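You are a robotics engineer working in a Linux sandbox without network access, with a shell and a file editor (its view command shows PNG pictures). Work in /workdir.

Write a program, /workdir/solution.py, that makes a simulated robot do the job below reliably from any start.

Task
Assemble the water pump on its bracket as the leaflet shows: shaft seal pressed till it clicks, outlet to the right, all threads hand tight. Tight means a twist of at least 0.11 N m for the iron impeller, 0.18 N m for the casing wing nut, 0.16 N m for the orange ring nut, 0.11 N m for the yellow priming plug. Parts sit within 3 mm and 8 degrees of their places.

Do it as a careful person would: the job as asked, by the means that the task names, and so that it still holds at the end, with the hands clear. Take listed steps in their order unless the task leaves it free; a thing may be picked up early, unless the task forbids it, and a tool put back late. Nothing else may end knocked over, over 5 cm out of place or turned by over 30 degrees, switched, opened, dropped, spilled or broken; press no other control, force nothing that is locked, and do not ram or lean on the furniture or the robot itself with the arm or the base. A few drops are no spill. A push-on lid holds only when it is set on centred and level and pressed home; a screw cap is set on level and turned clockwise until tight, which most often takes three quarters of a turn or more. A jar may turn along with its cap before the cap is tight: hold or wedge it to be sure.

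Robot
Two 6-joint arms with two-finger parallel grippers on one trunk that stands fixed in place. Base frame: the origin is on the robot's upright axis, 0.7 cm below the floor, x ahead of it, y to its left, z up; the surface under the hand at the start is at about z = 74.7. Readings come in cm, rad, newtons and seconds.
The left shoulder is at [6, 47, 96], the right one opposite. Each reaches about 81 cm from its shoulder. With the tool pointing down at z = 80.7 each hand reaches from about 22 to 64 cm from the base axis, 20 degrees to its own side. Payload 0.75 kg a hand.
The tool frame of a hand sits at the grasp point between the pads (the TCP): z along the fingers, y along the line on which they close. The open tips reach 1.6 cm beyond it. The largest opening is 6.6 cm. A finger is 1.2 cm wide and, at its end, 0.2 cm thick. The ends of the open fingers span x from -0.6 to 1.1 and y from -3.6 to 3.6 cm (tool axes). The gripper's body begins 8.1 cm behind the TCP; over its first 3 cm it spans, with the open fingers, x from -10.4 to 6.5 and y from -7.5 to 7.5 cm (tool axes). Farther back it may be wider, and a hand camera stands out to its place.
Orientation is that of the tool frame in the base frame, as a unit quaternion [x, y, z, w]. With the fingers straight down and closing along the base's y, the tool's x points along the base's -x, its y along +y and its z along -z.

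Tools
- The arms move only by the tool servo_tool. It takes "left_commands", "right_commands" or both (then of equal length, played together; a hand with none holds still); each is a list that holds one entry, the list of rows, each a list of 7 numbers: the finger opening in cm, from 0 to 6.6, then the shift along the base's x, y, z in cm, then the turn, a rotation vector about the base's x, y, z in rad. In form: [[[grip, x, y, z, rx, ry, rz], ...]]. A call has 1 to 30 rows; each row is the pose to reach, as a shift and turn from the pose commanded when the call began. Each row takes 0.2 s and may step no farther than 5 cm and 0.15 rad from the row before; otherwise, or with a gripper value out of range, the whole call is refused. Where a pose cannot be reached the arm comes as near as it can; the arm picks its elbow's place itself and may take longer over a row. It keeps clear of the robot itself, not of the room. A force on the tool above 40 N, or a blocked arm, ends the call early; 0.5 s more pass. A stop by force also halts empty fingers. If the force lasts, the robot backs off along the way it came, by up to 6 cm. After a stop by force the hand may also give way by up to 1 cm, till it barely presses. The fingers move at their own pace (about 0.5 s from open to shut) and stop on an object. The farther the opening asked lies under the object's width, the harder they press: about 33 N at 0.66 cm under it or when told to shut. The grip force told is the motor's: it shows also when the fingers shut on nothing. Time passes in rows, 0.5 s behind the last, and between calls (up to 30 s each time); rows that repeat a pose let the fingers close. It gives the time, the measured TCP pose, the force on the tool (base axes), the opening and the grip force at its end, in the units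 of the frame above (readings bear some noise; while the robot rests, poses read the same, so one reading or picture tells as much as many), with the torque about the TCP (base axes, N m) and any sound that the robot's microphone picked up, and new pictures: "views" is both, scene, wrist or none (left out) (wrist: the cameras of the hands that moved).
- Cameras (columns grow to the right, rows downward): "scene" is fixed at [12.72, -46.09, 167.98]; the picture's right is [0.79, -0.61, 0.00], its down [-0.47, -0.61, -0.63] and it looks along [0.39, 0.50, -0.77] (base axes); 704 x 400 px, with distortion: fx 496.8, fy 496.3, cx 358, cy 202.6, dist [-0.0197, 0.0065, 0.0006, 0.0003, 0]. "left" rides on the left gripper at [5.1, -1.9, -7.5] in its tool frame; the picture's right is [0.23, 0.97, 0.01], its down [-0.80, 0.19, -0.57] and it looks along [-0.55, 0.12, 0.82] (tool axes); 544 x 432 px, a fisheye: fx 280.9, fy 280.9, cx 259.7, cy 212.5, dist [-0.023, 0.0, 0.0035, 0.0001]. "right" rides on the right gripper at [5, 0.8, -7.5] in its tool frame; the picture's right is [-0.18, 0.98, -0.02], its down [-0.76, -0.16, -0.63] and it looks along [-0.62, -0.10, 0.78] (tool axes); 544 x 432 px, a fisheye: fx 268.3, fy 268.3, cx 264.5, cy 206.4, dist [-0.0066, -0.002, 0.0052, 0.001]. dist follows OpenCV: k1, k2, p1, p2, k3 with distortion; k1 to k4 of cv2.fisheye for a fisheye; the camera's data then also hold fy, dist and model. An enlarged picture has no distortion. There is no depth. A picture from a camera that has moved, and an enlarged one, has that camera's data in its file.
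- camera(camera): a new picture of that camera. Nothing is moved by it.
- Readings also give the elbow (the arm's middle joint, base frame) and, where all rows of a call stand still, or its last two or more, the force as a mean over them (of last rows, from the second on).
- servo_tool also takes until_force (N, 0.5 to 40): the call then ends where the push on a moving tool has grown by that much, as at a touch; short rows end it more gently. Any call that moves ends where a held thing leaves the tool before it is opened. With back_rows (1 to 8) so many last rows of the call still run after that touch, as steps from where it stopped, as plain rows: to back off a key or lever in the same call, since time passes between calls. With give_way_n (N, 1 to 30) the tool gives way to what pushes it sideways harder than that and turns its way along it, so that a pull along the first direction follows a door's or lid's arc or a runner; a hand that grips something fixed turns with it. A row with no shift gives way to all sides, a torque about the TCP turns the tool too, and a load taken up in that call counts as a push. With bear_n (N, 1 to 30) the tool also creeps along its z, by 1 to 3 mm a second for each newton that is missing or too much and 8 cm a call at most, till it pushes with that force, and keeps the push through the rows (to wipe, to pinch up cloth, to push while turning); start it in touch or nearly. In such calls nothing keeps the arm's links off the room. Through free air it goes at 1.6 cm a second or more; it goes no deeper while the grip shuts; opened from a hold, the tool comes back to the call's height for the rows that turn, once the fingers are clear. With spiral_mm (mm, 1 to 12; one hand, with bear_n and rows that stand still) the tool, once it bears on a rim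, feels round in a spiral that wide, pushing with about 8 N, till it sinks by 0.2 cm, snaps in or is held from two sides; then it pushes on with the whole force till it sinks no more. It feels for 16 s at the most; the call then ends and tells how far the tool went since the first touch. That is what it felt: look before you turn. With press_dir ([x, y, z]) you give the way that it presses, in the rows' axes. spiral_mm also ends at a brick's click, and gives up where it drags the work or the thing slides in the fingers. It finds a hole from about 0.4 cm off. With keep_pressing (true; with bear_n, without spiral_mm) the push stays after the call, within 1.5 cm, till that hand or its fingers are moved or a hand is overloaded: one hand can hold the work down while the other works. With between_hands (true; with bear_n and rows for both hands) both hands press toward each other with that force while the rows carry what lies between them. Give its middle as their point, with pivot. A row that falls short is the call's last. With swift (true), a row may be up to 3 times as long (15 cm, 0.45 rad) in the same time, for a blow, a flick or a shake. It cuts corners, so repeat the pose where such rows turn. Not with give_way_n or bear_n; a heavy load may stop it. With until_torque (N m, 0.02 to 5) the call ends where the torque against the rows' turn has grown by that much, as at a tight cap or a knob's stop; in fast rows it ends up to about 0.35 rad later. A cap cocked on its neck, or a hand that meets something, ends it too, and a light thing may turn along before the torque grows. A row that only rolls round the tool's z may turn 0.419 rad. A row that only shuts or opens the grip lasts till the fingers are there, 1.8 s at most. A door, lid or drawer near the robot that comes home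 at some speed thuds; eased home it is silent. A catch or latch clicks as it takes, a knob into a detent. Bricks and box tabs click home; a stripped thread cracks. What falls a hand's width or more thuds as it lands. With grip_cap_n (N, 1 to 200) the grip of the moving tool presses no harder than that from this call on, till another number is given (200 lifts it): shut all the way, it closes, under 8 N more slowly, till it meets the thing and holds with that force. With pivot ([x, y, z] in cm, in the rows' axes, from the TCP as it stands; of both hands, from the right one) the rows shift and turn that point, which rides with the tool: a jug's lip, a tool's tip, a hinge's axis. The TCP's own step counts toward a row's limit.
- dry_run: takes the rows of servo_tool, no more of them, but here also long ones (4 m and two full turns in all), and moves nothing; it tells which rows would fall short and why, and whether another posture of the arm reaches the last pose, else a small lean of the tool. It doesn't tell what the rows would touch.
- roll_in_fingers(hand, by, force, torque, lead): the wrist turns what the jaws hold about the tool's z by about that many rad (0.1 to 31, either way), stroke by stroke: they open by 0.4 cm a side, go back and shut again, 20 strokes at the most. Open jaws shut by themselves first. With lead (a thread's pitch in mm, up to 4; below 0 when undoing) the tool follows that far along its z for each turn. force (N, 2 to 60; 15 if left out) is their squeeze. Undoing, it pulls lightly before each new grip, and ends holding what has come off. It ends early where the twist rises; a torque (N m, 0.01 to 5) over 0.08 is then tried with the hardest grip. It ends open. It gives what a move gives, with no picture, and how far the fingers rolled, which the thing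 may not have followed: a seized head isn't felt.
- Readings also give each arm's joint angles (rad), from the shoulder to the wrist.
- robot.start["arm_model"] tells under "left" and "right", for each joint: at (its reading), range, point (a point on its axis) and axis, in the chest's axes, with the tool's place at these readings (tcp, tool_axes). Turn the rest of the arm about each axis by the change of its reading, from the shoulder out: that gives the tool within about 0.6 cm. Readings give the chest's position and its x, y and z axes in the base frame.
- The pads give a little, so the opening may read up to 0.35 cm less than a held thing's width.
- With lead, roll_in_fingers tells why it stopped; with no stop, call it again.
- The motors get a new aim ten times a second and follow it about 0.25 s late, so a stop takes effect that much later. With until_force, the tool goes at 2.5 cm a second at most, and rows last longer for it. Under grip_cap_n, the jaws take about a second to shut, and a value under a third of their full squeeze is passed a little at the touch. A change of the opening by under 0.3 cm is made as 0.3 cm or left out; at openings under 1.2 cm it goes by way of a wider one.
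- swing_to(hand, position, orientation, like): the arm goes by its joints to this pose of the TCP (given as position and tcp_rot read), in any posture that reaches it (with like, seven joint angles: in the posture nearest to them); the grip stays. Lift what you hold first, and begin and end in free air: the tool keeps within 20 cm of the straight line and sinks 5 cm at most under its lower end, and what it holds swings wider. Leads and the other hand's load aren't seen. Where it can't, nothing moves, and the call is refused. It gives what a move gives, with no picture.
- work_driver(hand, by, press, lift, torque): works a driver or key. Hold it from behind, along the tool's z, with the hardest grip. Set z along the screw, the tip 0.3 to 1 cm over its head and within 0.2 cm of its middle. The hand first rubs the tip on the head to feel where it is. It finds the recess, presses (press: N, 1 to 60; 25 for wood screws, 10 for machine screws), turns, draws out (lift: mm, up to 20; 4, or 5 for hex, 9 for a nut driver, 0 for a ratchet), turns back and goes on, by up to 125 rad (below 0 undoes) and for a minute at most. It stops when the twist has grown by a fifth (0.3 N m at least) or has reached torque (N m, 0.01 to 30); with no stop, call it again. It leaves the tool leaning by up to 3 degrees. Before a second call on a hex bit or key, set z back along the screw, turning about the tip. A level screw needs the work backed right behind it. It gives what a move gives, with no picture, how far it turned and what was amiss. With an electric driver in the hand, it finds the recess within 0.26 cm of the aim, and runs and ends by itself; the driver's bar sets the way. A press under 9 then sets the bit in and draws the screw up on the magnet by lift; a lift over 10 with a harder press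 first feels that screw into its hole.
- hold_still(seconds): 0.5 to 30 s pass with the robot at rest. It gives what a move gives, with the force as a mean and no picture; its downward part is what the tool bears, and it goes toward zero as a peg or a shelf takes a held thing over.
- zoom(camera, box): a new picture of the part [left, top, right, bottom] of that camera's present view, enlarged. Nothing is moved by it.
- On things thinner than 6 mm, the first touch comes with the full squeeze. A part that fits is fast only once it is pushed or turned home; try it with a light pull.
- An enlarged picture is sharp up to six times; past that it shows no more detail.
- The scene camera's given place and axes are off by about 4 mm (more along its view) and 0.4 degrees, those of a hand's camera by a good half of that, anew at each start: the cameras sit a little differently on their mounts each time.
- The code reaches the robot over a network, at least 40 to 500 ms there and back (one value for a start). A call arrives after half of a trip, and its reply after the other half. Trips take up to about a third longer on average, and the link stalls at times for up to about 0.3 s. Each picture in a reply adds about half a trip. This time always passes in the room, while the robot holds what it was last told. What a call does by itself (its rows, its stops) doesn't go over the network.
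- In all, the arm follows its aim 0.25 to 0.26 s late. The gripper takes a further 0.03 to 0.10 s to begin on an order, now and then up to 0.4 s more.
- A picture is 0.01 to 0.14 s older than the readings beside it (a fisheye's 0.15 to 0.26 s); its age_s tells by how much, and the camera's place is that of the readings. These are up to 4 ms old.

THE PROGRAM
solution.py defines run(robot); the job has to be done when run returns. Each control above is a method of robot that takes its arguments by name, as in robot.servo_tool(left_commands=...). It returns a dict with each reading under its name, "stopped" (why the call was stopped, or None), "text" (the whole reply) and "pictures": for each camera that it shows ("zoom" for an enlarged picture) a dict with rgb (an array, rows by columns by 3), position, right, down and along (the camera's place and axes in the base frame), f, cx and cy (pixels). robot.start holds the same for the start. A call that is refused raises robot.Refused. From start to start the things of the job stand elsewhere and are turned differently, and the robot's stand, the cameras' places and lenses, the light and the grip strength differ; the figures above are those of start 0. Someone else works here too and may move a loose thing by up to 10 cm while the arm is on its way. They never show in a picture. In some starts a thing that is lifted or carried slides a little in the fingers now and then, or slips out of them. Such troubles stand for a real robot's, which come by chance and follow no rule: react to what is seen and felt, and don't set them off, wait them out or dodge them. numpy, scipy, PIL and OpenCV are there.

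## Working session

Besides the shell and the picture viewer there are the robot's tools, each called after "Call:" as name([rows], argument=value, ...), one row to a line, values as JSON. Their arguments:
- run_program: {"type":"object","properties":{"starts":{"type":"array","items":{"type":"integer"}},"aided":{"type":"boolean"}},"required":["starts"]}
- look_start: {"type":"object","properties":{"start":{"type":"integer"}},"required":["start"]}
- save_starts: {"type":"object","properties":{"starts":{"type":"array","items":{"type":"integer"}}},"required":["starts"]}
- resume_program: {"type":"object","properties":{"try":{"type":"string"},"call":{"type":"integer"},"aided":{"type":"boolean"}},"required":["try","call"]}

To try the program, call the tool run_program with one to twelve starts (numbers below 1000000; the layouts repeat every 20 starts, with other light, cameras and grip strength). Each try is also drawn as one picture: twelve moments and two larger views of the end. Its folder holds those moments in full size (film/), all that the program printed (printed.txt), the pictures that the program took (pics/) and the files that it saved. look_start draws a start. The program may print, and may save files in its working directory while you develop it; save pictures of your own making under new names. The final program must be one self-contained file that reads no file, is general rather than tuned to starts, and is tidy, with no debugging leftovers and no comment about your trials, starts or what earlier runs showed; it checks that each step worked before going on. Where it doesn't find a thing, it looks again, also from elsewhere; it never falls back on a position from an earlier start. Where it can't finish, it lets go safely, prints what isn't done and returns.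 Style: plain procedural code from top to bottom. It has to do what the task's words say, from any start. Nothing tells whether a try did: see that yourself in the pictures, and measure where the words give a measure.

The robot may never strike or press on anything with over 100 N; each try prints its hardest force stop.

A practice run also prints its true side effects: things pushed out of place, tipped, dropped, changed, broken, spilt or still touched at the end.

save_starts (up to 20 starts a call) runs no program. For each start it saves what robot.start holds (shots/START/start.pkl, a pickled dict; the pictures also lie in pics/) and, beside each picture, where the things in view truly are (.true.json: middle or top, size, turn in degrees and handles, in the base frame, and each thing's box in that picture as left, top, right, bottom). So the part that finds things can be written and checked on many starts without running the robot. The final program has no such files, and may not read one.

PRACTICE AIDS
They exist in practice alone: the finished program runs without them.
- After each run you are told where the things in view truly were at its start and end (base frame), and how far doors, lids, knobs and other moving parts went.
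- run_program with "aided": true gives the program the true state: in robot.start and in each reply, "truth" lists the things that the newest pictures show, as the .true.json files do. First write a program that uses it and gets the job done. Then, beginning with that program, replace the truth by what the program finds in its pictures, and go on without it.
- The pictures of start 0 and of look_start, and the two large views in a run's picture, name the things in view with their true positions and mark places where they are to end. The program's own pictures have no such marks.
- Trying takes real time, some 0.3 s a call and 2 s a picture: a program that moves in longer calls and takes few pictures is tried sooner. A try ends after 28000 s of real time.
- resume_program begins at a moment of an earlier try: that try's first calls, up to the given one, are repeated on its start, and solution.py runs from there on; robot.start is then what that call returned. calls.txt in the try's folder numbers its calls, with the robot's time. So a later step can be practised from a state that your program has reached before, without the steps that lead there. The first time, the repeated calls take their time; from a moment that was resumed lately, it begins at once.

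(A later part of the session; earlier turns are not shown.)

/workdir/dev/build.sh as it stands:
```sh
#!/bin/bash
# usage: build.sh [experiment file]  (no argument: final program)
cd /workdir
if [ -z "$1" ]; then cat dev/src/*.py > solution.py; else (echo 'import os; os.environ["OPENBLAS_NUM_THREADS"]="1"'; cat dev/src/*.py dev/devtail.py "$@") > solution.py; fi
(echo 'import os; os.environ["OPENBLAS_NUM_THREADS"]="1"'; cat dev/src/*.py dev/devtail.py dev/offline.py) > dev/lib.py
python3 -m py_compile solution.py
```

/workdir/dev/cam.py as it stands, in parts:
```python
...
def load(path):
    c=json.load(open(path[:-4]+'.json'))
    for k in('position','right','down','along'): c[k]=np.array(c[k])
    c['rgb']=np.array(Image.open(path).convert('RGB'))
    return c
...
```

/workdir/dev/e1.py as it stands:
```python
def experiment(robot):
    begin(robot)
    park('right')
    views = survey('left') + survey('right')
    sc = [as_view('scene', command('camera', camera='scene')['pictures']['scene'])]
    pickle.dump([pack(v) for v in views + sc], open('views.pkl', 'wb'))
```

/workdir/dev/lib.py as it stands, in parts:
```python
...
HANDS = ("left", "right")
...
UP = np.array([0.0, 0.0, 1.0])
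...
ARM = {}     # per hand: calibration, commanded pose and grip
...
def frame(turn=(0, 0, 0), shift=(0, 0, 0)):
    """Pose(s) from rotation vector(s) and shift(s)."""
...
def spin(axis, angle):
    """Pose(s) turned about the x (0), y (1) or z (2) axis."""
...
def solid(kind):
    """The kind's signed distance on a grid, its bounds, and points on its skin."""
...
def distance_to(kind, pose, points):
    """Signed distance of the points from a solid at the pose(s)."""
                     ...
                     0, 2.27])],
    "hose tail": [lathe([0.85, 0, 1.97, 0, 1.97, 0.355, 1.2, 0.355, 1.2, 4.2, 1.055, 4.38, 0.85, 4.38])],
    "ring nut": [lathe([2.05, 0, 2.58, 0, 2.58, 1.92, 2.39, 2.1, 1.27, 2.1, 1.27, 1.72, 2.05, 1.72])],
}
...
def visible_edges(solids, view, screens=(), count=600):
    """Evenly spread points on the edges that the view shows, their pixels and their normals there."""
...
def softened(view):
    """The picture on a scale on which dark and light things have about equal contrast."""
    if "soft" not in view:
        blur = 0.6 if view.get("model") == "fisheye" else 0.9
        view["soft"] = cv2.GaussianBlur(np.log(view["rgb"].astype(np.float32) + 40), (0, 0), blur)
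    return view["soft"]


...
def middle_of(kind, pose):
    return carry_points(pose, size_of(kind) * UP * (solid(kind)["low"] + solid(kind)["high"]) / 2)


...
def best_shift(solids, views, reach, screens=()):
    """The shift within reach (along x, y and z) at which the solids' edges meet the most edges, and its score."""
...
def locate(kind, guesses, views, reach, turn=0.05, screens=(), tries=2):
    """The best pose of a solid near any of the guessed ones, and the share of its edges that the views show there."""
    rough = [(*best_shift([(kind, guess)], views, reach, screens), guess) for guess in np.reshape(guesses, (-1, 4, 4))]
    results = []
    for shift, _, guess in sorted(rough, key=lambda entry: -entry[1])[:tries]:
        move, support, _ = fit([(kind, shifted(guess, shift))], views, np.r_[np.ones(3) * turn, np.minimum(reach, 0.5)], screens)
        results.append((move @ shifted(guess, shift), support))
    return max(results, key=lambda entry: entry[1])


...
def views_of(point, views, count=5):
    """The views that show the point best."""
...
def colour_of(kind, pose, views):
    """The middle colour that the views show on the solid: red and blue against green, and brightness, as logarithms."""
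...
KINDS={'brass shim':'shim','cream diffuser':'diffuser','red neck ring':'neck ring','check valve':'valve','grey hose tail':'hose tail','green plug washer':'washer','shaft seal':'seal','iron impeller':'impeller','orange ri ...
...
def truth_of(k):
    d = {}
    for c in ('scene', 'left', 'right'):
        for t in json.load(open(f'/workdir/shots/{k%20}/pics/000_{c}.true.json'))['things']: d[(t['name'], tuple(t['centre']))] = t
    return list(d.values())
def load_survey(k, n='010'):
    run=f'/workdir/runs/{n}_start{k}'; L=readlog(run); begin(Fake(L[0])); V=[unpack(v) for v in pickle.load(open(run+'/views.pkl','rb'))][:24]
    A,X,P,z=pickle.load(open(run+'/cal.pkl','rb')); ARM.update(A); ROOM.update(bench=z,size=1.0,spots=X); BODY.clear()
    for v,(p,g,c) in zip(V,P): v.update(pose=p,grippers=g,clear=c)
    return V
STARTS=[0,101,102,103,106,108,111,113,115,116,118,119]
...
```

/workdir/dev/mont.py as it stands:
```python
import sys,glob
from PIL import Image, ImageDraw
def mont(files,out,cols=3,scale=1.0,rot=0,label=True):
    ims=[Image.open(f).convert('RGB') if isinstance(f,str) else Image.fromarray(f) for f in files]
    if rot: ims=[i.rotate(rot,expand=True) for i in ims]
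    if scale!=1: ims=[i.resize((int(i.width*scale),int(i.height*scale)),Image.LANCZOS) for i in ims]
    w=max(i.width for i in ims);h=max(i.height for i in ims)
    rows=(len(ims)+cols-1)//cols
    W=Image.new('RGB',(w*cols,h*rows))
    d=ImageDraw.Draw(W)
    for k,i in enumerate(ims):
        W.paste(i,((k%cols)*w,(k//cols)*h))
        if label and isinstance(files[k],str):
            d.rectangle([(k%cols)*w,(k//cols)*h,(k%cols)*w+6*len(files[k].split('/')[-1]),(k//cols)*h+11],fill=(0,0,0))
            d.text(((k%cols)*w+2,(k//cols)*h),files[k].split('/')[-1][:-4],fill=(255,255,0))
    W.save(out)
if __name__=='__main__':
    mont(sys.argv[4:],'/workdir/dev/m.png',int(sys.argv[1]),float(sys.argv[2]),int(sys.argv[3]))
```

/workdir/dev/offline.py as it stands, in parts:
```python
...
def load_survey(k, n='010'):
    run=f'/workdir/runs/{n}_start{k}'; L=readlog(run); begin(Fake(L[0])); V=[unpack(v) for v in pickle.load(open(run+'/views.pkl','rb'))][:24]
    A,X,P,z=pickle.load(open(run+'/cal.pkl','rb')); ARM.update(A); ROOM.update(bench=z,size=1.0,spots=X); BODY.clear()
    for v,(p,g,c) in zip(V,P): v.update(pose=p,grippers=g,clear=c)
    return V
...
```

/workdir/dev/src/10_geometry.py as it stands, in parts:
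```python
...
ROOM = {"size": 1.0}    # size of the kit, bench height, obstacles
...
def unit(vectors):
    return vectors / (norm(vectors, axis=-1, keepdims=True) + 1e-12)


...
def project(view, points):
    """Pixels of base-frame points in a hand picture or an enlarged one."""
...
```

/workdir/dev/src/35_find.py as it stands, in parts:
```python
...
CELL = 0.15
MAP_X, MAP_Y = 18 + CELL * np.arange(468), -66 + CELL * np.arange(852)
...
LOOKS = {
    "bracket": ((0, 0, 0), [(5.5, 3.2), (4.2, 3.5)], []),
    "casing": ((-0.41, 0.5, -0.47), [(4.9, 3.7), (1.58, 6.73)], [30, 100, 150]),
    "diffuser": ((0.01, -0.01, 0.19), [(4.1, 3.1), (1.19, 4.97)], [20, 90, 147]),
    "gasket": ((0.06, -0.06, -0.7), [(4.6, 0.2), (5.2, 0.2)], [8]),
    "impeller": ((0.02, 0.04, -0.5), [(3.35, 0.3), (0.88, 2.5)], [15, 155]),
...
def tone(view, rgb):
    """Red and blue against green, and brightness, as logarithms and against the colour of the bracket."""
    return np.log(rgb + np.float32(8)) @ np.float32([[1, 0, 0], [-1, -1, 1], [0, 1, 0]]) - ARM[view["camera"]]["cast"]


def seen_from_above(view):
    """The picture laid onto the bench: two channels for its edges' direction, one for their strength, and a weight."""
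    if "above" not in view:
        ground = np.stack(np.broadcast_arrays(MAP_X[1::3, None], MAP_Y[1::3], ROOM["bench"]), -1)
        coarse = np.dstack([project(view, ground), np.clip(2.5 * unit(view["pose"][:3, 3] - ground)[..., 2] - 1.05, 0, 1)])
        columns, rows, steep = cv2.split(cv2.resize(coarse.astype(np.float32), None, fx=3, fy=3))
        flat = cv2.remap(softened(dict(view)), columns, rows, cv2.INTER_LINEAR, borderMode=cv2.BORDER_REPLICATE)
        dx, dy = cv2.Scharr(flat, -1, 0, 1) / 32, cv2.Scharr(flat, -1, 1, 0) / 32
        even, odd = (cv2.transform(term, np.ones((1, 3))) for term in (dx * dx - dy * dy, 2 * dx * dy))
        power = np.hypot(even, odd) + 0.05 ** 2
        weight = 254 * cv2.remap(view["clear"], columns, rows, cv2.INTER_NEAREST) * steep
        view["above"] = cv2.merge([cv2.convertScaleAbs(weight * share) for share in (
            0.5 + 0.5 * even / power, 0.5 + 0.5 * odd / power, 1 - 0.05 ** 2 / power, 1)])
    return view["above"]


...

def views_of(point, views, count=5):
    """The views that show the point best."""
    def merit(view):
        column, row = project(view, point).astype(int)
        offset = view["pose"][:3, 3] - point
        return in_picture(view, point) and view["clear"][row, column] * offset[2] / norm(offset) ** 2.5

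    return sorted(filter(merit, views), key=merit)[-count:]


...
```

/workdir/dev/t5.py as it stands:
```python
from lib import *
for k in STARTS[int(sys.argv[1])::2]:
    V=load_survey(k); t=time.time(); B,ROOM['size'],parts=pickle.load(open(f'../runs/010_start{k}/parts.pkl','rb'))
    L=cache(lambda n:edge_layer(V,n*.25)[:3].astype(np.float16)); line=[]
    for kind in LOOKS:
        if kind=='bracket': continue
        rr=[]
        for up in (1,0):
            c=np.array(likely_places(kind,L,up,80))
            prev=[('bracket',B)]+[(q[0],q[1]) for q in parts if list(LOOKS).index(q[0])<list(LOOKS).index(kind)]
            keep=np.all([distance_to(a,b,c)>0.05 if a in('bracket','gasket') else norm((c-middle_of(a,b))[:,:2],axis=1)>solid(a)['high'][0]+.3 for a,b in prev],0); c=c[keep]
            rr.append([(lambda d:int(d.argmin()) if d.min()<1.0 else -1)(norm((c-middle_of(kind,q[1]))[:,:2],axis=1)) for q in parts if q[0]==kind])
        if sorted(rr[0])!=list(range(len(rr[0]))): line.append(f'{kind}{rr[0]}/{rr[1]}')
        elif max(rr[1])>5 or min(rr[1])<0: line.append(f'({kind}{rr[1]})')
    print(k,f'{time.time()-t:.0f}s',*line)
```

```bash
cd /workdir/dev; python3 - <<'E'
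p='src/35_find.py'; s=open(p).read()
i=s.index('def seen_from_above'); j=s.index('def views_of')
s=s[:i]+'''def laid_flat(view):
    """The picture laid onto the bench and weighted: its edges' direction (two channels) and strength, its tone, and 1."""
    ground = np.stack(np.broadcast_arrays(MAP_X[1::3, None], MAP_Y[1::3], ROOM["bench"]), -1)
    coarse = np.dstack([project(view, ground), np.clip(2.5 * unit(view["pose"][:3, 3] - ground)[..., 2] - 1.05, 0, 1)])
    columns, rows, steep = cv2.split(cv2.resize(coarse.astype(np.float32), None, fx=3, fy=3))
    flat, colour = (cv2.remap(image, columns, rows, cv2.INTER_LINEAR, borderMode=cv2.BORDER_REPLICATE)
                    for image in (softened(dict(view)), tone(view, view["rgb"])))
    dx, dy = cv2.Scharr(flat, -1, 0, 1) / 32, cv2.Scharr(flat, -1, 1, 0) / 32
    even, odd = (cv2.transform(term, np.ones((1, 3))) for term in (dx * dx - dy * dy, 2 * dx * dy))
    power = np.hypot(even, odd) + 0.05 ** 2
    weight = 100 * cv2.remap(view["clear"], columns, rows, cv2.INTER_NEAREST) * steep
    channels = cv2.merge([even / power, odd / power, 1 - 0.05 ** 2 / power, *cv2.split(colour), np.ones_like(power)])
    left, top, width, height = cv2.boundingRect((weight > 0).astype(np.uint8))
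    flat = np.clip(np.round(channels * weight[..., None]), -127, 127)[top:top + height + 1, left:left + width + 1]
    return flat.astype(np.int8), (left, top)


def layer_of(views, height):
    """The mean of the views' channels, each moved to where it shows things of that height over the bench."""
    total = np.zeros((len(MAP_X), len(MAP_Y), 7), np.int16)
    for view in views:
        if "flat" not in view:
            view["flat"] = laid_flat(view)
        channels, corner = view["flat"]
        eye = view["pose"][:3, 3] - [MAP_X[0], MAP_Y[0], ROOM["bench"]]
        share = height / eye[2]
        if share < 0.7:
            warp = np.c_[np.eye(2) * (1 - share), np.multiply(corner, 1 - share) + share * eye[1::-1] / CELL]
            total += cv2.warpAffine(channels.astype(np.int16), warp, total.shape[1::-1])
    return np.moveaxis(total / (total[..., 6:] + np.float32(20)), 2, 0).astype(np.float16)


def smoothed(channel, width):
    return cv2.GaussianBlur(channel.astype(np.float32), (0, 0), width / CELL)


def roundness(layer, radius):
    """For each cell, how well the layer's edges run round it at that radius."""
    reach = int(1.1 * radius / CELL) + 3
    x, y = np.mgrid[-reach:reach + 1, -reach:reach + 1] * CELL
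    band = np.exp(-0.5 * ((np.hypot(x, y) - radius) / (0.07 + 0.015 * radius)) ** 2)
    return np.maximum(0, sum(cv2.filter2D(channel.astype(np.float32), -1, band * wave(2 * np.arctan2(y, x)) / band.sum())
                             for channel, wave in zip(layer, (np.cos, np.sin))))


def lumpiness(layer, radius):
    """For each cell, how many more edges of mixed directions the layer has within that radius than farther out."""
    inner, outer = (smoothed(layer[2], width) - np.hypot(smoothed(layer[0], width), smoothed(layer[1], width))
                    for width in (0.5 * radius, 1.2 * radius))
    return np.maximum(0, inner - outer)


def colour_misfit(kind, tones):
    colour = np.float32(LOOKS[kind][0])
    return np.sum(((tones - colour) / (np.float32([0.06, 0.08, 0.2]) + 0.2 * abs(colour))) ** 2, -1)


def likely_places(kind, layer_at, upright, count):
    """Where the middle of a thing of the kind may be, the likeliest place first."""
    circles, shape = np.multiply(LOOKS[kind][1], ROOM["size"]), solid(kind)
    feet = np.array([0] if kind == "bracket" else [0, 0.5, 1, 1.75])
    radius = norm(shape["high"] - shape["low"]) / 3
    if upright:
        scores = [np.prod([roundness(layer_at(round(4 * (foot + z))), r) for r, z in circles], 0) ** (1 / len(circles))
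                  for foot in feet]
    else:
        scores = [lumpiness(layer_at(round(4 * (foot + 0.6 * radius))), radius) for foot in feet[:3]]
    match = np.exp(-0.5 * colour_misfit(kind, np.dstack(layer_at(round(4 * circles[0, 1]) + 1)[3:6])))
    best = np.max(scores, 0) * (0.05 + smoothed(match, radius / 2)) ** (0.3 if upright else 0.8)
    cells = np.argwhere((best == ndimage.maximum_filter(best, 15)) & (best > 0))
    return [np.array([MAP_X[i], MAP_Y[j], ROOM["bench"] + feet[np.argmax([score[i, j] for score in scores])] + shape["high"][2] / 2])
            for i, j in cells[np.argsort(-best[tuple(cells.T)])[:count]]]


'''+s[j:]
open(p,'w').write(s)
E
cd ..; dev/build.sh dev/e1.py; cd dev; sed -i 's/L=cache(lambda n:edge_layer(V,n\*.25)\[:3\].astype(np.float16)); line=\[\]/L=cache(lambda n:layer_of(V,n*.25)); line=[]\n    for h in HANDS: ARM[h]["cast"]=colour_of("bracket",B,views_of(B[:3,3],[v for v in V if v["camera"]==h])).astype(np.float32)/' t5.py
python3 t5.py 0 > o0 & python3 t5.py 1 > o1; wait; cat o0 o1
```

```text
Traceback (most recent call last):
  File "/workdir/dev/t5.py", line 5, in <module>
    for h in HANDS: ARM[h]["cast"]=colour_of("bracket",B,views_of(B[:3,3],[v for v in V if v["camera"]==h])).astype(np.float32)
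                                   ~~~~~~~~~^^^^^^^^^^^^^^^^^^^^^^^^^^^^^^^^^^^^^^^^^^^^^^^^^^^^^^^^^^^^^^^^
  File "/workdir/dev/lib.py", line 935, in colour_of
    samples.append(tone(view, view["rgb"][rows, columns]))
                   ~~~~^^^^^^^^^^^^^^^^^^^^^^^^^^^^^^^^^^
  File "/workdir/dev/lib.py", line 841, in tone
    return np.log(rgb + np.float32(8)) @ np.float32([[1, 0, 0], [-1, -1, 1], [0, 1, 0]]) - ARM[view["camera"]]["cast"]
                                                                                           ~~~~~~~~~~~~~~~~~~~^^^^^^^^
KeyError: 'cast'
Traceback (most recent call last):
  File "/workdir/dev/t5.py", line 5, in <module>
    for h in HANDS: ARM[h]["cast"]=colour_of("bracket",B,views_of(B[:3,3],[v for v in V if v["camera"]==h])).astype(np.float32)
                                   ~~~~~~~~~^^^^^^^^^^^^^^^^^^^^^^^^^^^^^^^^^^^^^^^^^^^^^^^^^^^^^^^^^^^^^^^^
  File "/workdir/dev/lib.py", line 935, in colour_of
    samples.append(tone(view, view["rgb"][rows, columns]))
                   ~~~~^^^^^^^^^^^^^^^^^^^^^^^^^^^^^^^^^^
  File "/workdir/dev/lib.py", line 841, in tone
    return np.log(rgb + np.float32(8)) @ np.float32([[1, 0, 0], [-1, -1, 1], [0, 1, 0]]) - ARM[view["camera"]]["cast"]
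                                                                                           ~~~~~~~~~~~~~~~~~~~^^^^^^^^
KeyError: 'cast'
```

```bash
cd /workdir/dev; sed -i "s/ARM.update(A); ROOM/[ARM[h].update(A[h]) for h in HANDS]; ROOM/" offline.py; cat > b <<'E'
#!/bin/bash
/workdir/dev/build.sh dev/${1:-e1}.py
E
cat > par <<'E'
#!/bin/bash
cd /workdir/dev; python3 $1 0 "${@:2}" > o0 2>&1 & python3 $1 1 "${@:2}" > o1 2>/dev/null; wait; cat o0 o1
E
chmod +x b par; ./b; ./par t5.py
```

```text
0 10s (casing[-1]) (gasket[-1]) plug[3]/[1] shim[1]/[-1] wing nut[0, 7, 1]/[0, 3, 1]
102 9s (casing[-1]) (diffuser[-1]) (gasket[-1]) (impeller[-1]) plug[2]/[-1] wing nut[2, 0, 5]/[0, 2, 1]
106 9s (gasket[-1]) (neck ring[-1]) plug[5]/[0] wing nut[20, 41, 7]/[0, -1, 1]
111 10s (casing[-1]) (gasket[-1]) plug[14]/[0] wing nut[0, 14, 2]/[1, 4, -1]
115 10s (diffuser[-1]) (gasket[-1]) (valve[8]) (seal[6]) plug[2]/[-1] shim[1]/[1]
118 10s (casing[-1]) (diffuser[-1]) (gasket[-1]) (valve[-1]) plug[3]/[-1] wing nut[5, 7, 3]/[2, 1, 0]
101 9s (casing[-1]) (diffuser[-1]) (gasket[-1]) (valve[-1]) plug[1]/[0] wing nut[5, 6, 7]/[1, 6, 2]
103 9s (casing[-1]) (gasket[-1]) (valve[-1]) plug[7]/[7] shim[5]/[26] wing nut[7, 1, 12]/[5, 0, 33]
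108 10s (casing[-1]) (diffuser[-1]) (gasket[-1]) (valve[6]) plug[3]/[1] wing nut[7, 2, 1]/[7, 0, 1]
113 10s (casing[-1]) (diffuser[-1]) (gasket[-1]) (valve[-1]) plug[4]/[1] (shim[7]) wing nut[9, 3, 5]/[3, 0, 1]
116 10s (casing[-1]) (diffuser[-1]) (gasket[-1]) plug[2]/[6] wing nut[15, 10, 3]/[-1, 0, 1]
119 10s (casing[-1]) (diffuser[-1]) (gasket[-1]) (impeller[-1]) (neck ring[-1]) (valve[-1]) plug[2]/[3] wing nut[-1, 0, 14]/[2, 0, 1]
```

```bash
cd /workdir/dev; cat >> src/35_find.py <<'E'


def ways_to_lie(kind, tilts, middle):
    """Poses with those tilts, in every direction that makes a difference, around the middle."""
    winged = kind in ("wing nut", "plug")
    turns = np.arange(0, np.pi, np.pi / 8) if winged else np.arange(0, 2 * np.pi, np.pi / 15) if kind == "casing" else [0]
    poses = np.vstack([
        spin(1, np.radians(tilt)) @ spin(2, turns) if tilt % 180 == 0 else
        (spin(2, np.arange(12) * np.pi / 6)[:, None] @ spin(1, np.radians(tilt)) @ spin(2, turns[::4])).reshape(-1, 4, 4)
        for tilt in tilts])
    return frame(shift=middle) @ poses @ frame(shift=-middle_of(kind, np.eye(4)))


def recognise(kind, guesses, views, reach, screens):
    """The best pose near the guesses, and how much better than a doubtful likeness the thing there is (in shape and colour)."""
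    pose, support = locate(kind, guesses, views, reach, 0.2, screens)
    return pose, support - LOOKS[kind][3] - 0.01 * colour_misfit(kind, colour_of(kind, pose, views))
E
python3 - <<'E'
p='src/35_find.py'; s=open(p).read()
import re
for k,v in {'bracket':.5,'casing':.55,'diffuser':.5,'gasket':.55,'impeller':.57,'ring nut':.55,'neck ring':.6,'hose tail':.6,'valve':.6,'washer':.6,'seal':.58,'plug':.4,'shim':.56,'wing nut':.43}.items():
    s=re.sub(r'(    "%s": \(\(.*\])\),'%k, r'\1, %s),'%v, s)
open(p,'w').write(s)
p='src/25_fit.py'; s=open(p).read()
s=s.replace("best_shift([(kind, guess)], views, reach, screens)","best_shift([(kind, guess)], views[-3:], reach, screens)")
open(p,'w').write(s)
E
./b; cat > t6.py <<'E'
from lib import *
for k in STARTS[int(sys.argv[1])::2]:
    V=load_survey(k); t=time.time(); B,ROOM['size'],parts=pickle.load(open(f'../runs/010_start{k}/parts.pkl','rb'))
    L=cache(lambda n:layer_of(V,n*.25)); line=[]
    for h in HANDS: ARM[h]["cast"]=colour_of("bracket",B,views_of(B[:3,3],[v for v in V if v["camera"]==h])).astype(np.float32)
    for kind in LOOKS:
        if kind=='bracket' or (sys.argv[2:] and kind not in sys.argv[2:]): continue
        n={'wing nut':10,'plug':4}.get(kind,4)
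        c=np.array(likely_places(kind,L,1,80))
        if kind in('wing nut','plug'): c=np.stack([likely_places(kind,L,0,80),c],1).reshape(-1,3); n*=2
        prev=[('bracket',B)]+[(q[0],q[1]) for q in parts if list(LOOKS).index(q[0])<list(LOOKS).index(kind)]
        keep=np.all([distance_to(a,b,c)>0.05 if a in('bracket','gasket') else norm((c-middle_of(a,b))[:,:2],axis=1)>solid(a)['high'][0]+.3 for a,b in prev],0); c=c[keep][:n]
        good={};bad=-9
        for i,x in enumerate(c):
            W=views_of(x,V)
            if not W: continue
            p,s=recognise(kind,ways_to_lie(kind,[90,63] if kind=='plug' else [0],x),W,[1.2,1.2,.6],prev[:1])
            d=[norm(middle_of(kind,p)-middle_of(kind,q[1])) for q in parts if q[0]==kind]
            if min(d)<.6: j=np.argmin(d); good[j]=(max(s,good.get(j,(-9,))[0]),good.get(j,(0,i))[1])
            elif min(d)>2: bad=max(bad,s)
        line.append(f'{kind[:4]}'+','.join(f'{s*100:.0f}'+(f'@{i}' if i else '') for s,i in good.values())+f'/{bad*100:.0f}')
    print(k,f'{time.time()-t:.0f}s',*line)
E
./par t6.py
```

```text
0 40s casi13/-47 diff8/-9 gask9/-18 impe13/-21 ring13/-13 neck12/-19 hose12/-24 valv9/-13 wash15/-30 seal10/-1 plug10@2/5 shim1@1/-3 wing15,13@2,13@6/1
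102 40s casi12/-33 diff13/-18 gask15/-21 impe12/-18 ring16/-4 neck13/-25 hose14/-21 valv10/-5 wash16/-8 seal13/2 plug15@4/4 shim12/-2 wing15,17@1,14@2/-4
106 37s casi10/-34 diff10/-12 gask12/-14 impe10/-20 ring15/-12 neck12/-19 hose13/-22 valv8/-13 wash10/5 seal10/-1 plug15/8 shim17/-1 wing9,7@2/4
111 40s casi13/-43 diff11/-7 gask11/-20 impe2/-16 ring14/-10 neck15/-16 hose13/-29 valv9/-14 wash14/-8 seal4/-1 plug13/2 shim7/-19 wing12,15@1,10@8/0
115 40s casi13/-38 diff11/-18 gask15/-14 impe11/-15 ring12/-8 neck13/-18 hose13/-18 valv10/-13 wash16/-11 seal6/-1 plug10@2/8 shim9@1/-13 wing21,17@1,16@4/-1
118 37s casi14/-33 diff15/-20 gask16/-23 impe12/-17 ring15/-13 neck14/-19 hose15/-15 valv8/-15 wash16/-4 seal8/-1 plug14@5/3 shim21/1 wing18,18@2,13@4/1
101 38s casi13/-36 diff16/-17 gask14/-20 impe12/-18 ring10/-14 neck11/-24 hose15/-18 valv13/-6 wash16/-9 seal14/3 plug21/-2 shim18/-21 wing13@2,19@4,12@12/-5
103 39s casi13/-45 diff12/-5 gask9/-23 impe15/-12 ring15/-0 neck14/-15 hose15/-24 valv9/-8 wash15/-20 seal14/2 plug/17 shim/-11 wing18,9@12/-1
108 39s casi11/-31 diff13/-2 gask17/-13 impe11/-16 ring13/-21 neck10/-20 hose12/-22 valv15/-12 wash8/4 seal15/0 plug19@2/-6 shim21/2 wing14,15@2,15@12/0
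113 37s casi12/-30 diff11/-10 gask11/-17 impe11/-6 ring14/-9 neck14/-15 hose13/-17 valv11/-8 wash16/3 seal11/-6 plug9@1/6 shim12/1 wing17,13@2,8@6/-1
116 40s casi13/-43 diff13/-12 gask15/-12 impe14/-16 ring15/-6 neck16/-22 hose15/-22 valv9/-15 wash13/2 seal13/2 plug16@7/8 shim18/-1 wing14,14@2,6@4/3
119 38s casi13/-41 diff16/-6 gask14/-16 impe11/-15 ring15/-11 neck15/-19 hose15/-25 valv7/-6 wash15/-2 seal13/-9 plug12@5/10 shim19/0 wing17,3@2/-5
```

```bash
cd /workdir/dev; cat > t7.py <<'E'
from lib import *
ims=[]
for k,kinds in ((103,('plug','shim','wing nut')),(106,('wing nut',)),(119,('wing nut',)),(0,('shim',))):
    V=load_survey(k); B,ROOM['size'],parts=pickle.load(open(f'../runs/010_start{k}/parts.pkl','rb'))
    for q in parts:
        if q[0] in kinds and (q[0]!='wing nut' or q[2]<.53):
            print(k,q[0],q[1][:3,3]-UP*ROOM['bench'],'%.2f'%q[2],q[3],[t['centre'] for t in truth_of(k) if KINDS.get(t['name'])==q[0]])
            for v in views_of(q[1][:3,3],V,4):
                x,y=project(v,middle_of(q[0],q[1])); A=np.array([[4,0,110-4*x],[0,4,110-4*y]]); im=cv2.warpAffine(v['rgb'],A,(220,220),flags=cv2.INTER_CUBIC)
                for p in visible_edges([q[:2]],v)[1]: cv2.circle(im,tuple((A@[*p,1]).round().astype(int)),1,(255,0,255),-1)
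                ims.append(im)
mont(ims,'m.png',8)
E
python3 t7.py
```

```text
103 shim [ 50.58 -34.29   1.59] 0.65 [ 0.22 -0.84 -0.16] [[50.2, -34.7, 76.4]]
103 plug [ 41.59 -56.21   0.99] 0.55 [ 0.16 -0.79 -0.16] [[41.9, -55.3, 75.7]]
106 wing nut [48.5   9.12 -0.03] 0.51 [ 0.09 -0.25 -0.31] [[48.2, 9.2, 73.8], [53.0, -12.7, 74.4], [36.9, -36.8, 73.8]]
106 wing nut [ 53.24 -12.86   0.52] 0.43 [ 0.01 -0.03 -0.18] [[48.2, 9.2, 73.8], [53.0, -12.7, 74.4], [36.9, -36.8, 73.8]]
106 wing nut [ 37.13 -36.93  -0.08] 0.51 [ 0.09 -0.25 -0.4 ] [[48.2, 9.2, 73.8], [53.0, -12.7, 74.4], [36.9, -36.8, 73.8]]
119 wing nut [ 46.24 -18.71   0.69] 0.50 [ 0.12 -0.31 -0.29] [[45.0, -19.8, 73.8], [24.4, -20.4, 74.1], [40.6, -11.5, 74.3]]
119 wing nut [ 41.79 -11.04   0.05] 0.45 [ 0.11 -0.23 -0.74] [[45.0, -19.8, 73.8], [24.4, -20.4, 74.1], [40.6, -11.5, 74.3]]
0 shim [ 50.71 -13.06   1.64] 0.61 [ 0.15 -0.72 -0.22] [[49.9, -13.3, 76.5]]
```

View /workdir/dev/m.png

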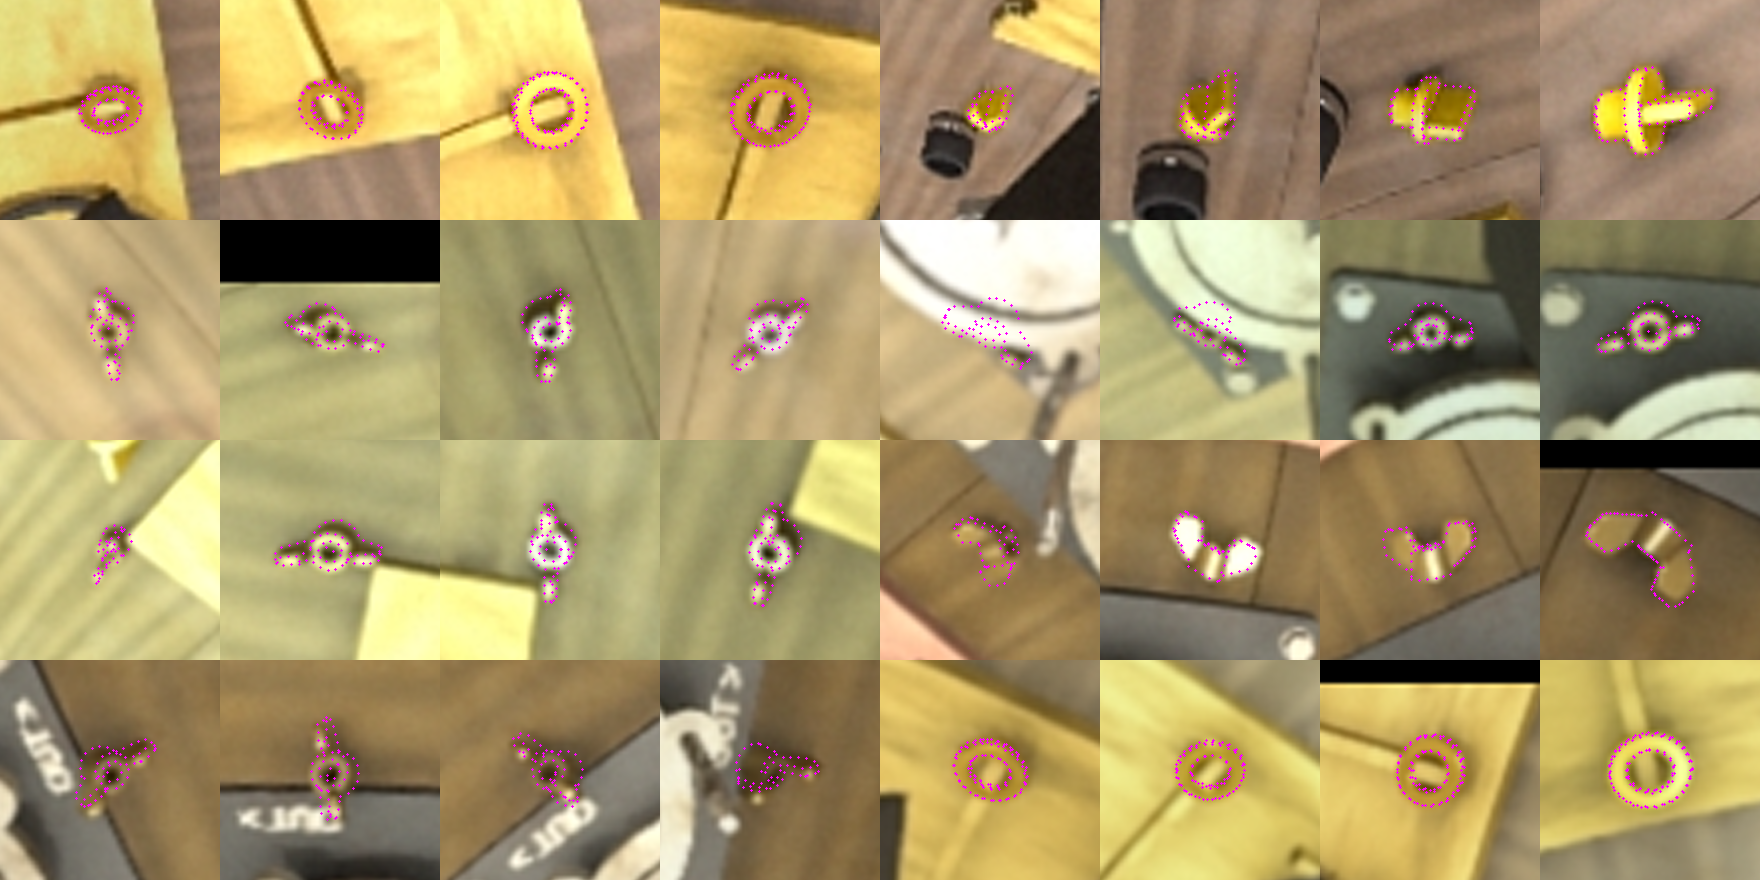

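```bash
cd /workdir/dev; cat > t8.py <<'E'
from lib import *
def relief(views):
    top=np.zeros((len(MAP_X),len(MAP_Y)),np.float32)
    for height in np.r_[np.arange(0.5,3,.5),np.arange(3,12,.4)]:
        layer=layer_of(views,height); c=np.hypot(smoothed(layer[0],.12),smoothed(layer[1],.12))
        top[(c>float(sys.argv[1]))&(layer[6]>.88)]=height
    return top
ims=[]
for k in (103,106,113,116):
    V=load_survey(k); t=time.time(); top=cv2.dilate(relief(V),np.ones((3,3))); print(time.time()-t)
    im=cv2.applyColorMap(np.uint8(top*20),cv2.COLORMAP_TURBO)[...,::-1].copy()
    for p in ROOM['spots']:
        if p[2]>ROOM['bench']+2.5: cv2.circle(im,(int((p[1]-MAP_Y[0])/CELL),int((p[0]-MAP_X[0])/CELL)),2,(255,255,255) if p[2]>ROOM['bench']+8 else (255,0,255),-1)
    ims.append(im[::-1,::-1])
mont(ims,'m.png',2)
E
python3 t8.py 0.4
```

```text
4.125650882720947
3.88273024559021
4.004502296447754
4.206637859344482
```

View /workdir/dev/m.png

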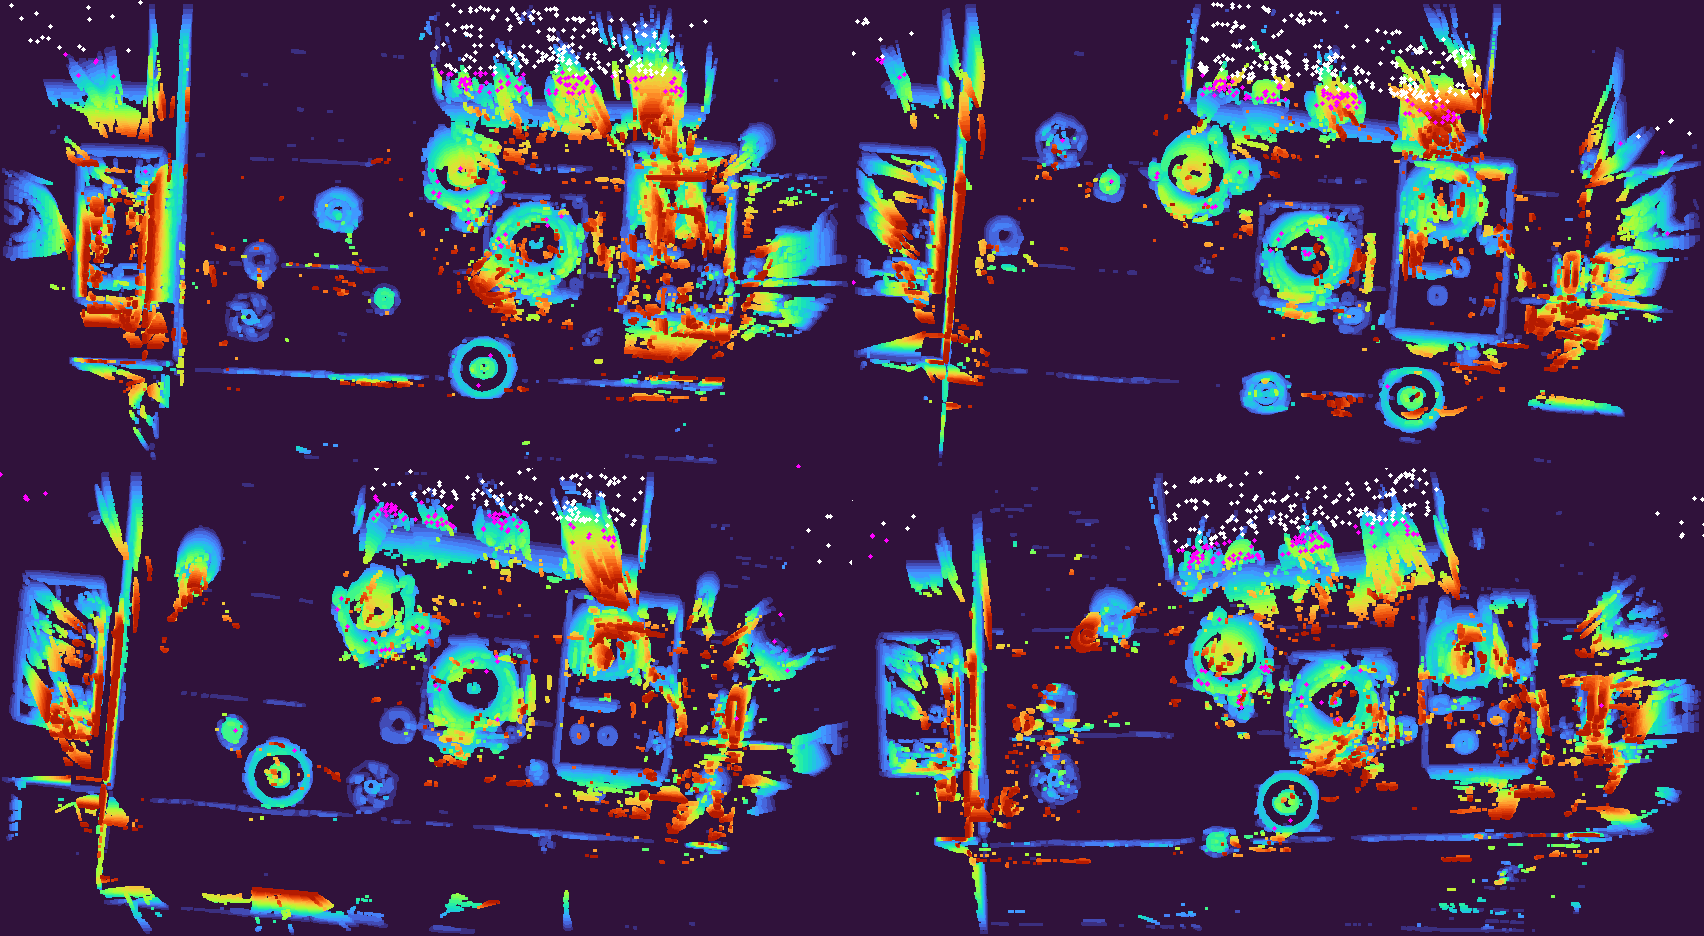

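```bash
cd /workdir/dev; cat > t8.py <<'E'
from lib import *
from scipy.spatial import cKDTree
def cloud(views):
    rays=[]
    for number,view in enumerate(views):
        view.setdefault('flat',laid_flat(view)); ch,corner=view['flat']
        cells=np.argwhere((ch[...,6]>30)&(ch[...,2]>0.55*ch[...,6]))[::2]+corner[::-1]
        eye=view["pose"][:3, 3] - [MAP_X[0], MAP_Y[0], ROOM["bench"]]
        rays.append(np.c_[cells,(eye[:2]/CELL-cells)/eye[2],unit(ch[tuple((cells-corner[::-1]).T)][:,:2].astype(float)),np.full(len(cells),number)])
    rays=np.vstack(rays).astype(np.float32); best=np.zeros(len(rays)); at=best.copy()
    for height in np.arange(0,12,.35):
        layer=layer_of(views,height); i,j=np.round(rays[:,:2]+height*rays[:,2:4]).astype(int).T
        s=layer[:,i,j].astype(np.float32); n=0.2*s[6]/(1.001-s[6])
        score=(np.sum(s[:2].T*rays[:,4:6],1)*(n+.2)-0.8)/(n+float(sys.argv[2]))*(1-0.015*height)
        better=score>best; best[better]=score[better]; at[better]=height
    keep=(best>float(sys.argv[1]))&(at>0.5); P=np.c_[(rays[:,:2]+at[:,None]*rays[:,2:4])*CELL+[MAP_X[0],MAP_Y[0]],at][keep]; v=rays[keep,6].astype(int)
    key=np.round(P/[.45,.45,.7]+.25).astype(int); cells,count=np.unique(np.unique(np.c_[key,v],axis=0)[:,:3],axis=0,return_counts=True)
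    print(len(rays),len(P),(count>=3).sum())
    return (cells[count>=3]-.25)*[.45,.45,.7]
ims=[]
for k in (103,106,113,116):
    V=load_survey(k); t=time.time(); P=cloud(V); print(time.time()-t)
    top=np.zeros((len(MAP_X),len(MAP_Y)),np.float32); np.maximum.at(top,tuple(((P[:,:2]-[MAP_X[0],MAP_Y[0]])/CELL).astype(int).clip(0,[467,851]).T),P[:,2]); top=cv2.dilate(top,np.ones((3,3)))
    im=cv2.applyColorMap(np.uint8(top*20),cv2.COLORMAP_TURBO)[...,::-1].copy()
    ims.append(im[::-1,::-1])
mont(ims,'m.png',2)
E
python3 t8.py 0.25 0.5
```

```text
200659 99752 6577
5.38857102394104
234941 134383 7932
5.444796323776245
195654 105583 6595
5.310537338256836
221044 114594 7124
5.408491611480713
```

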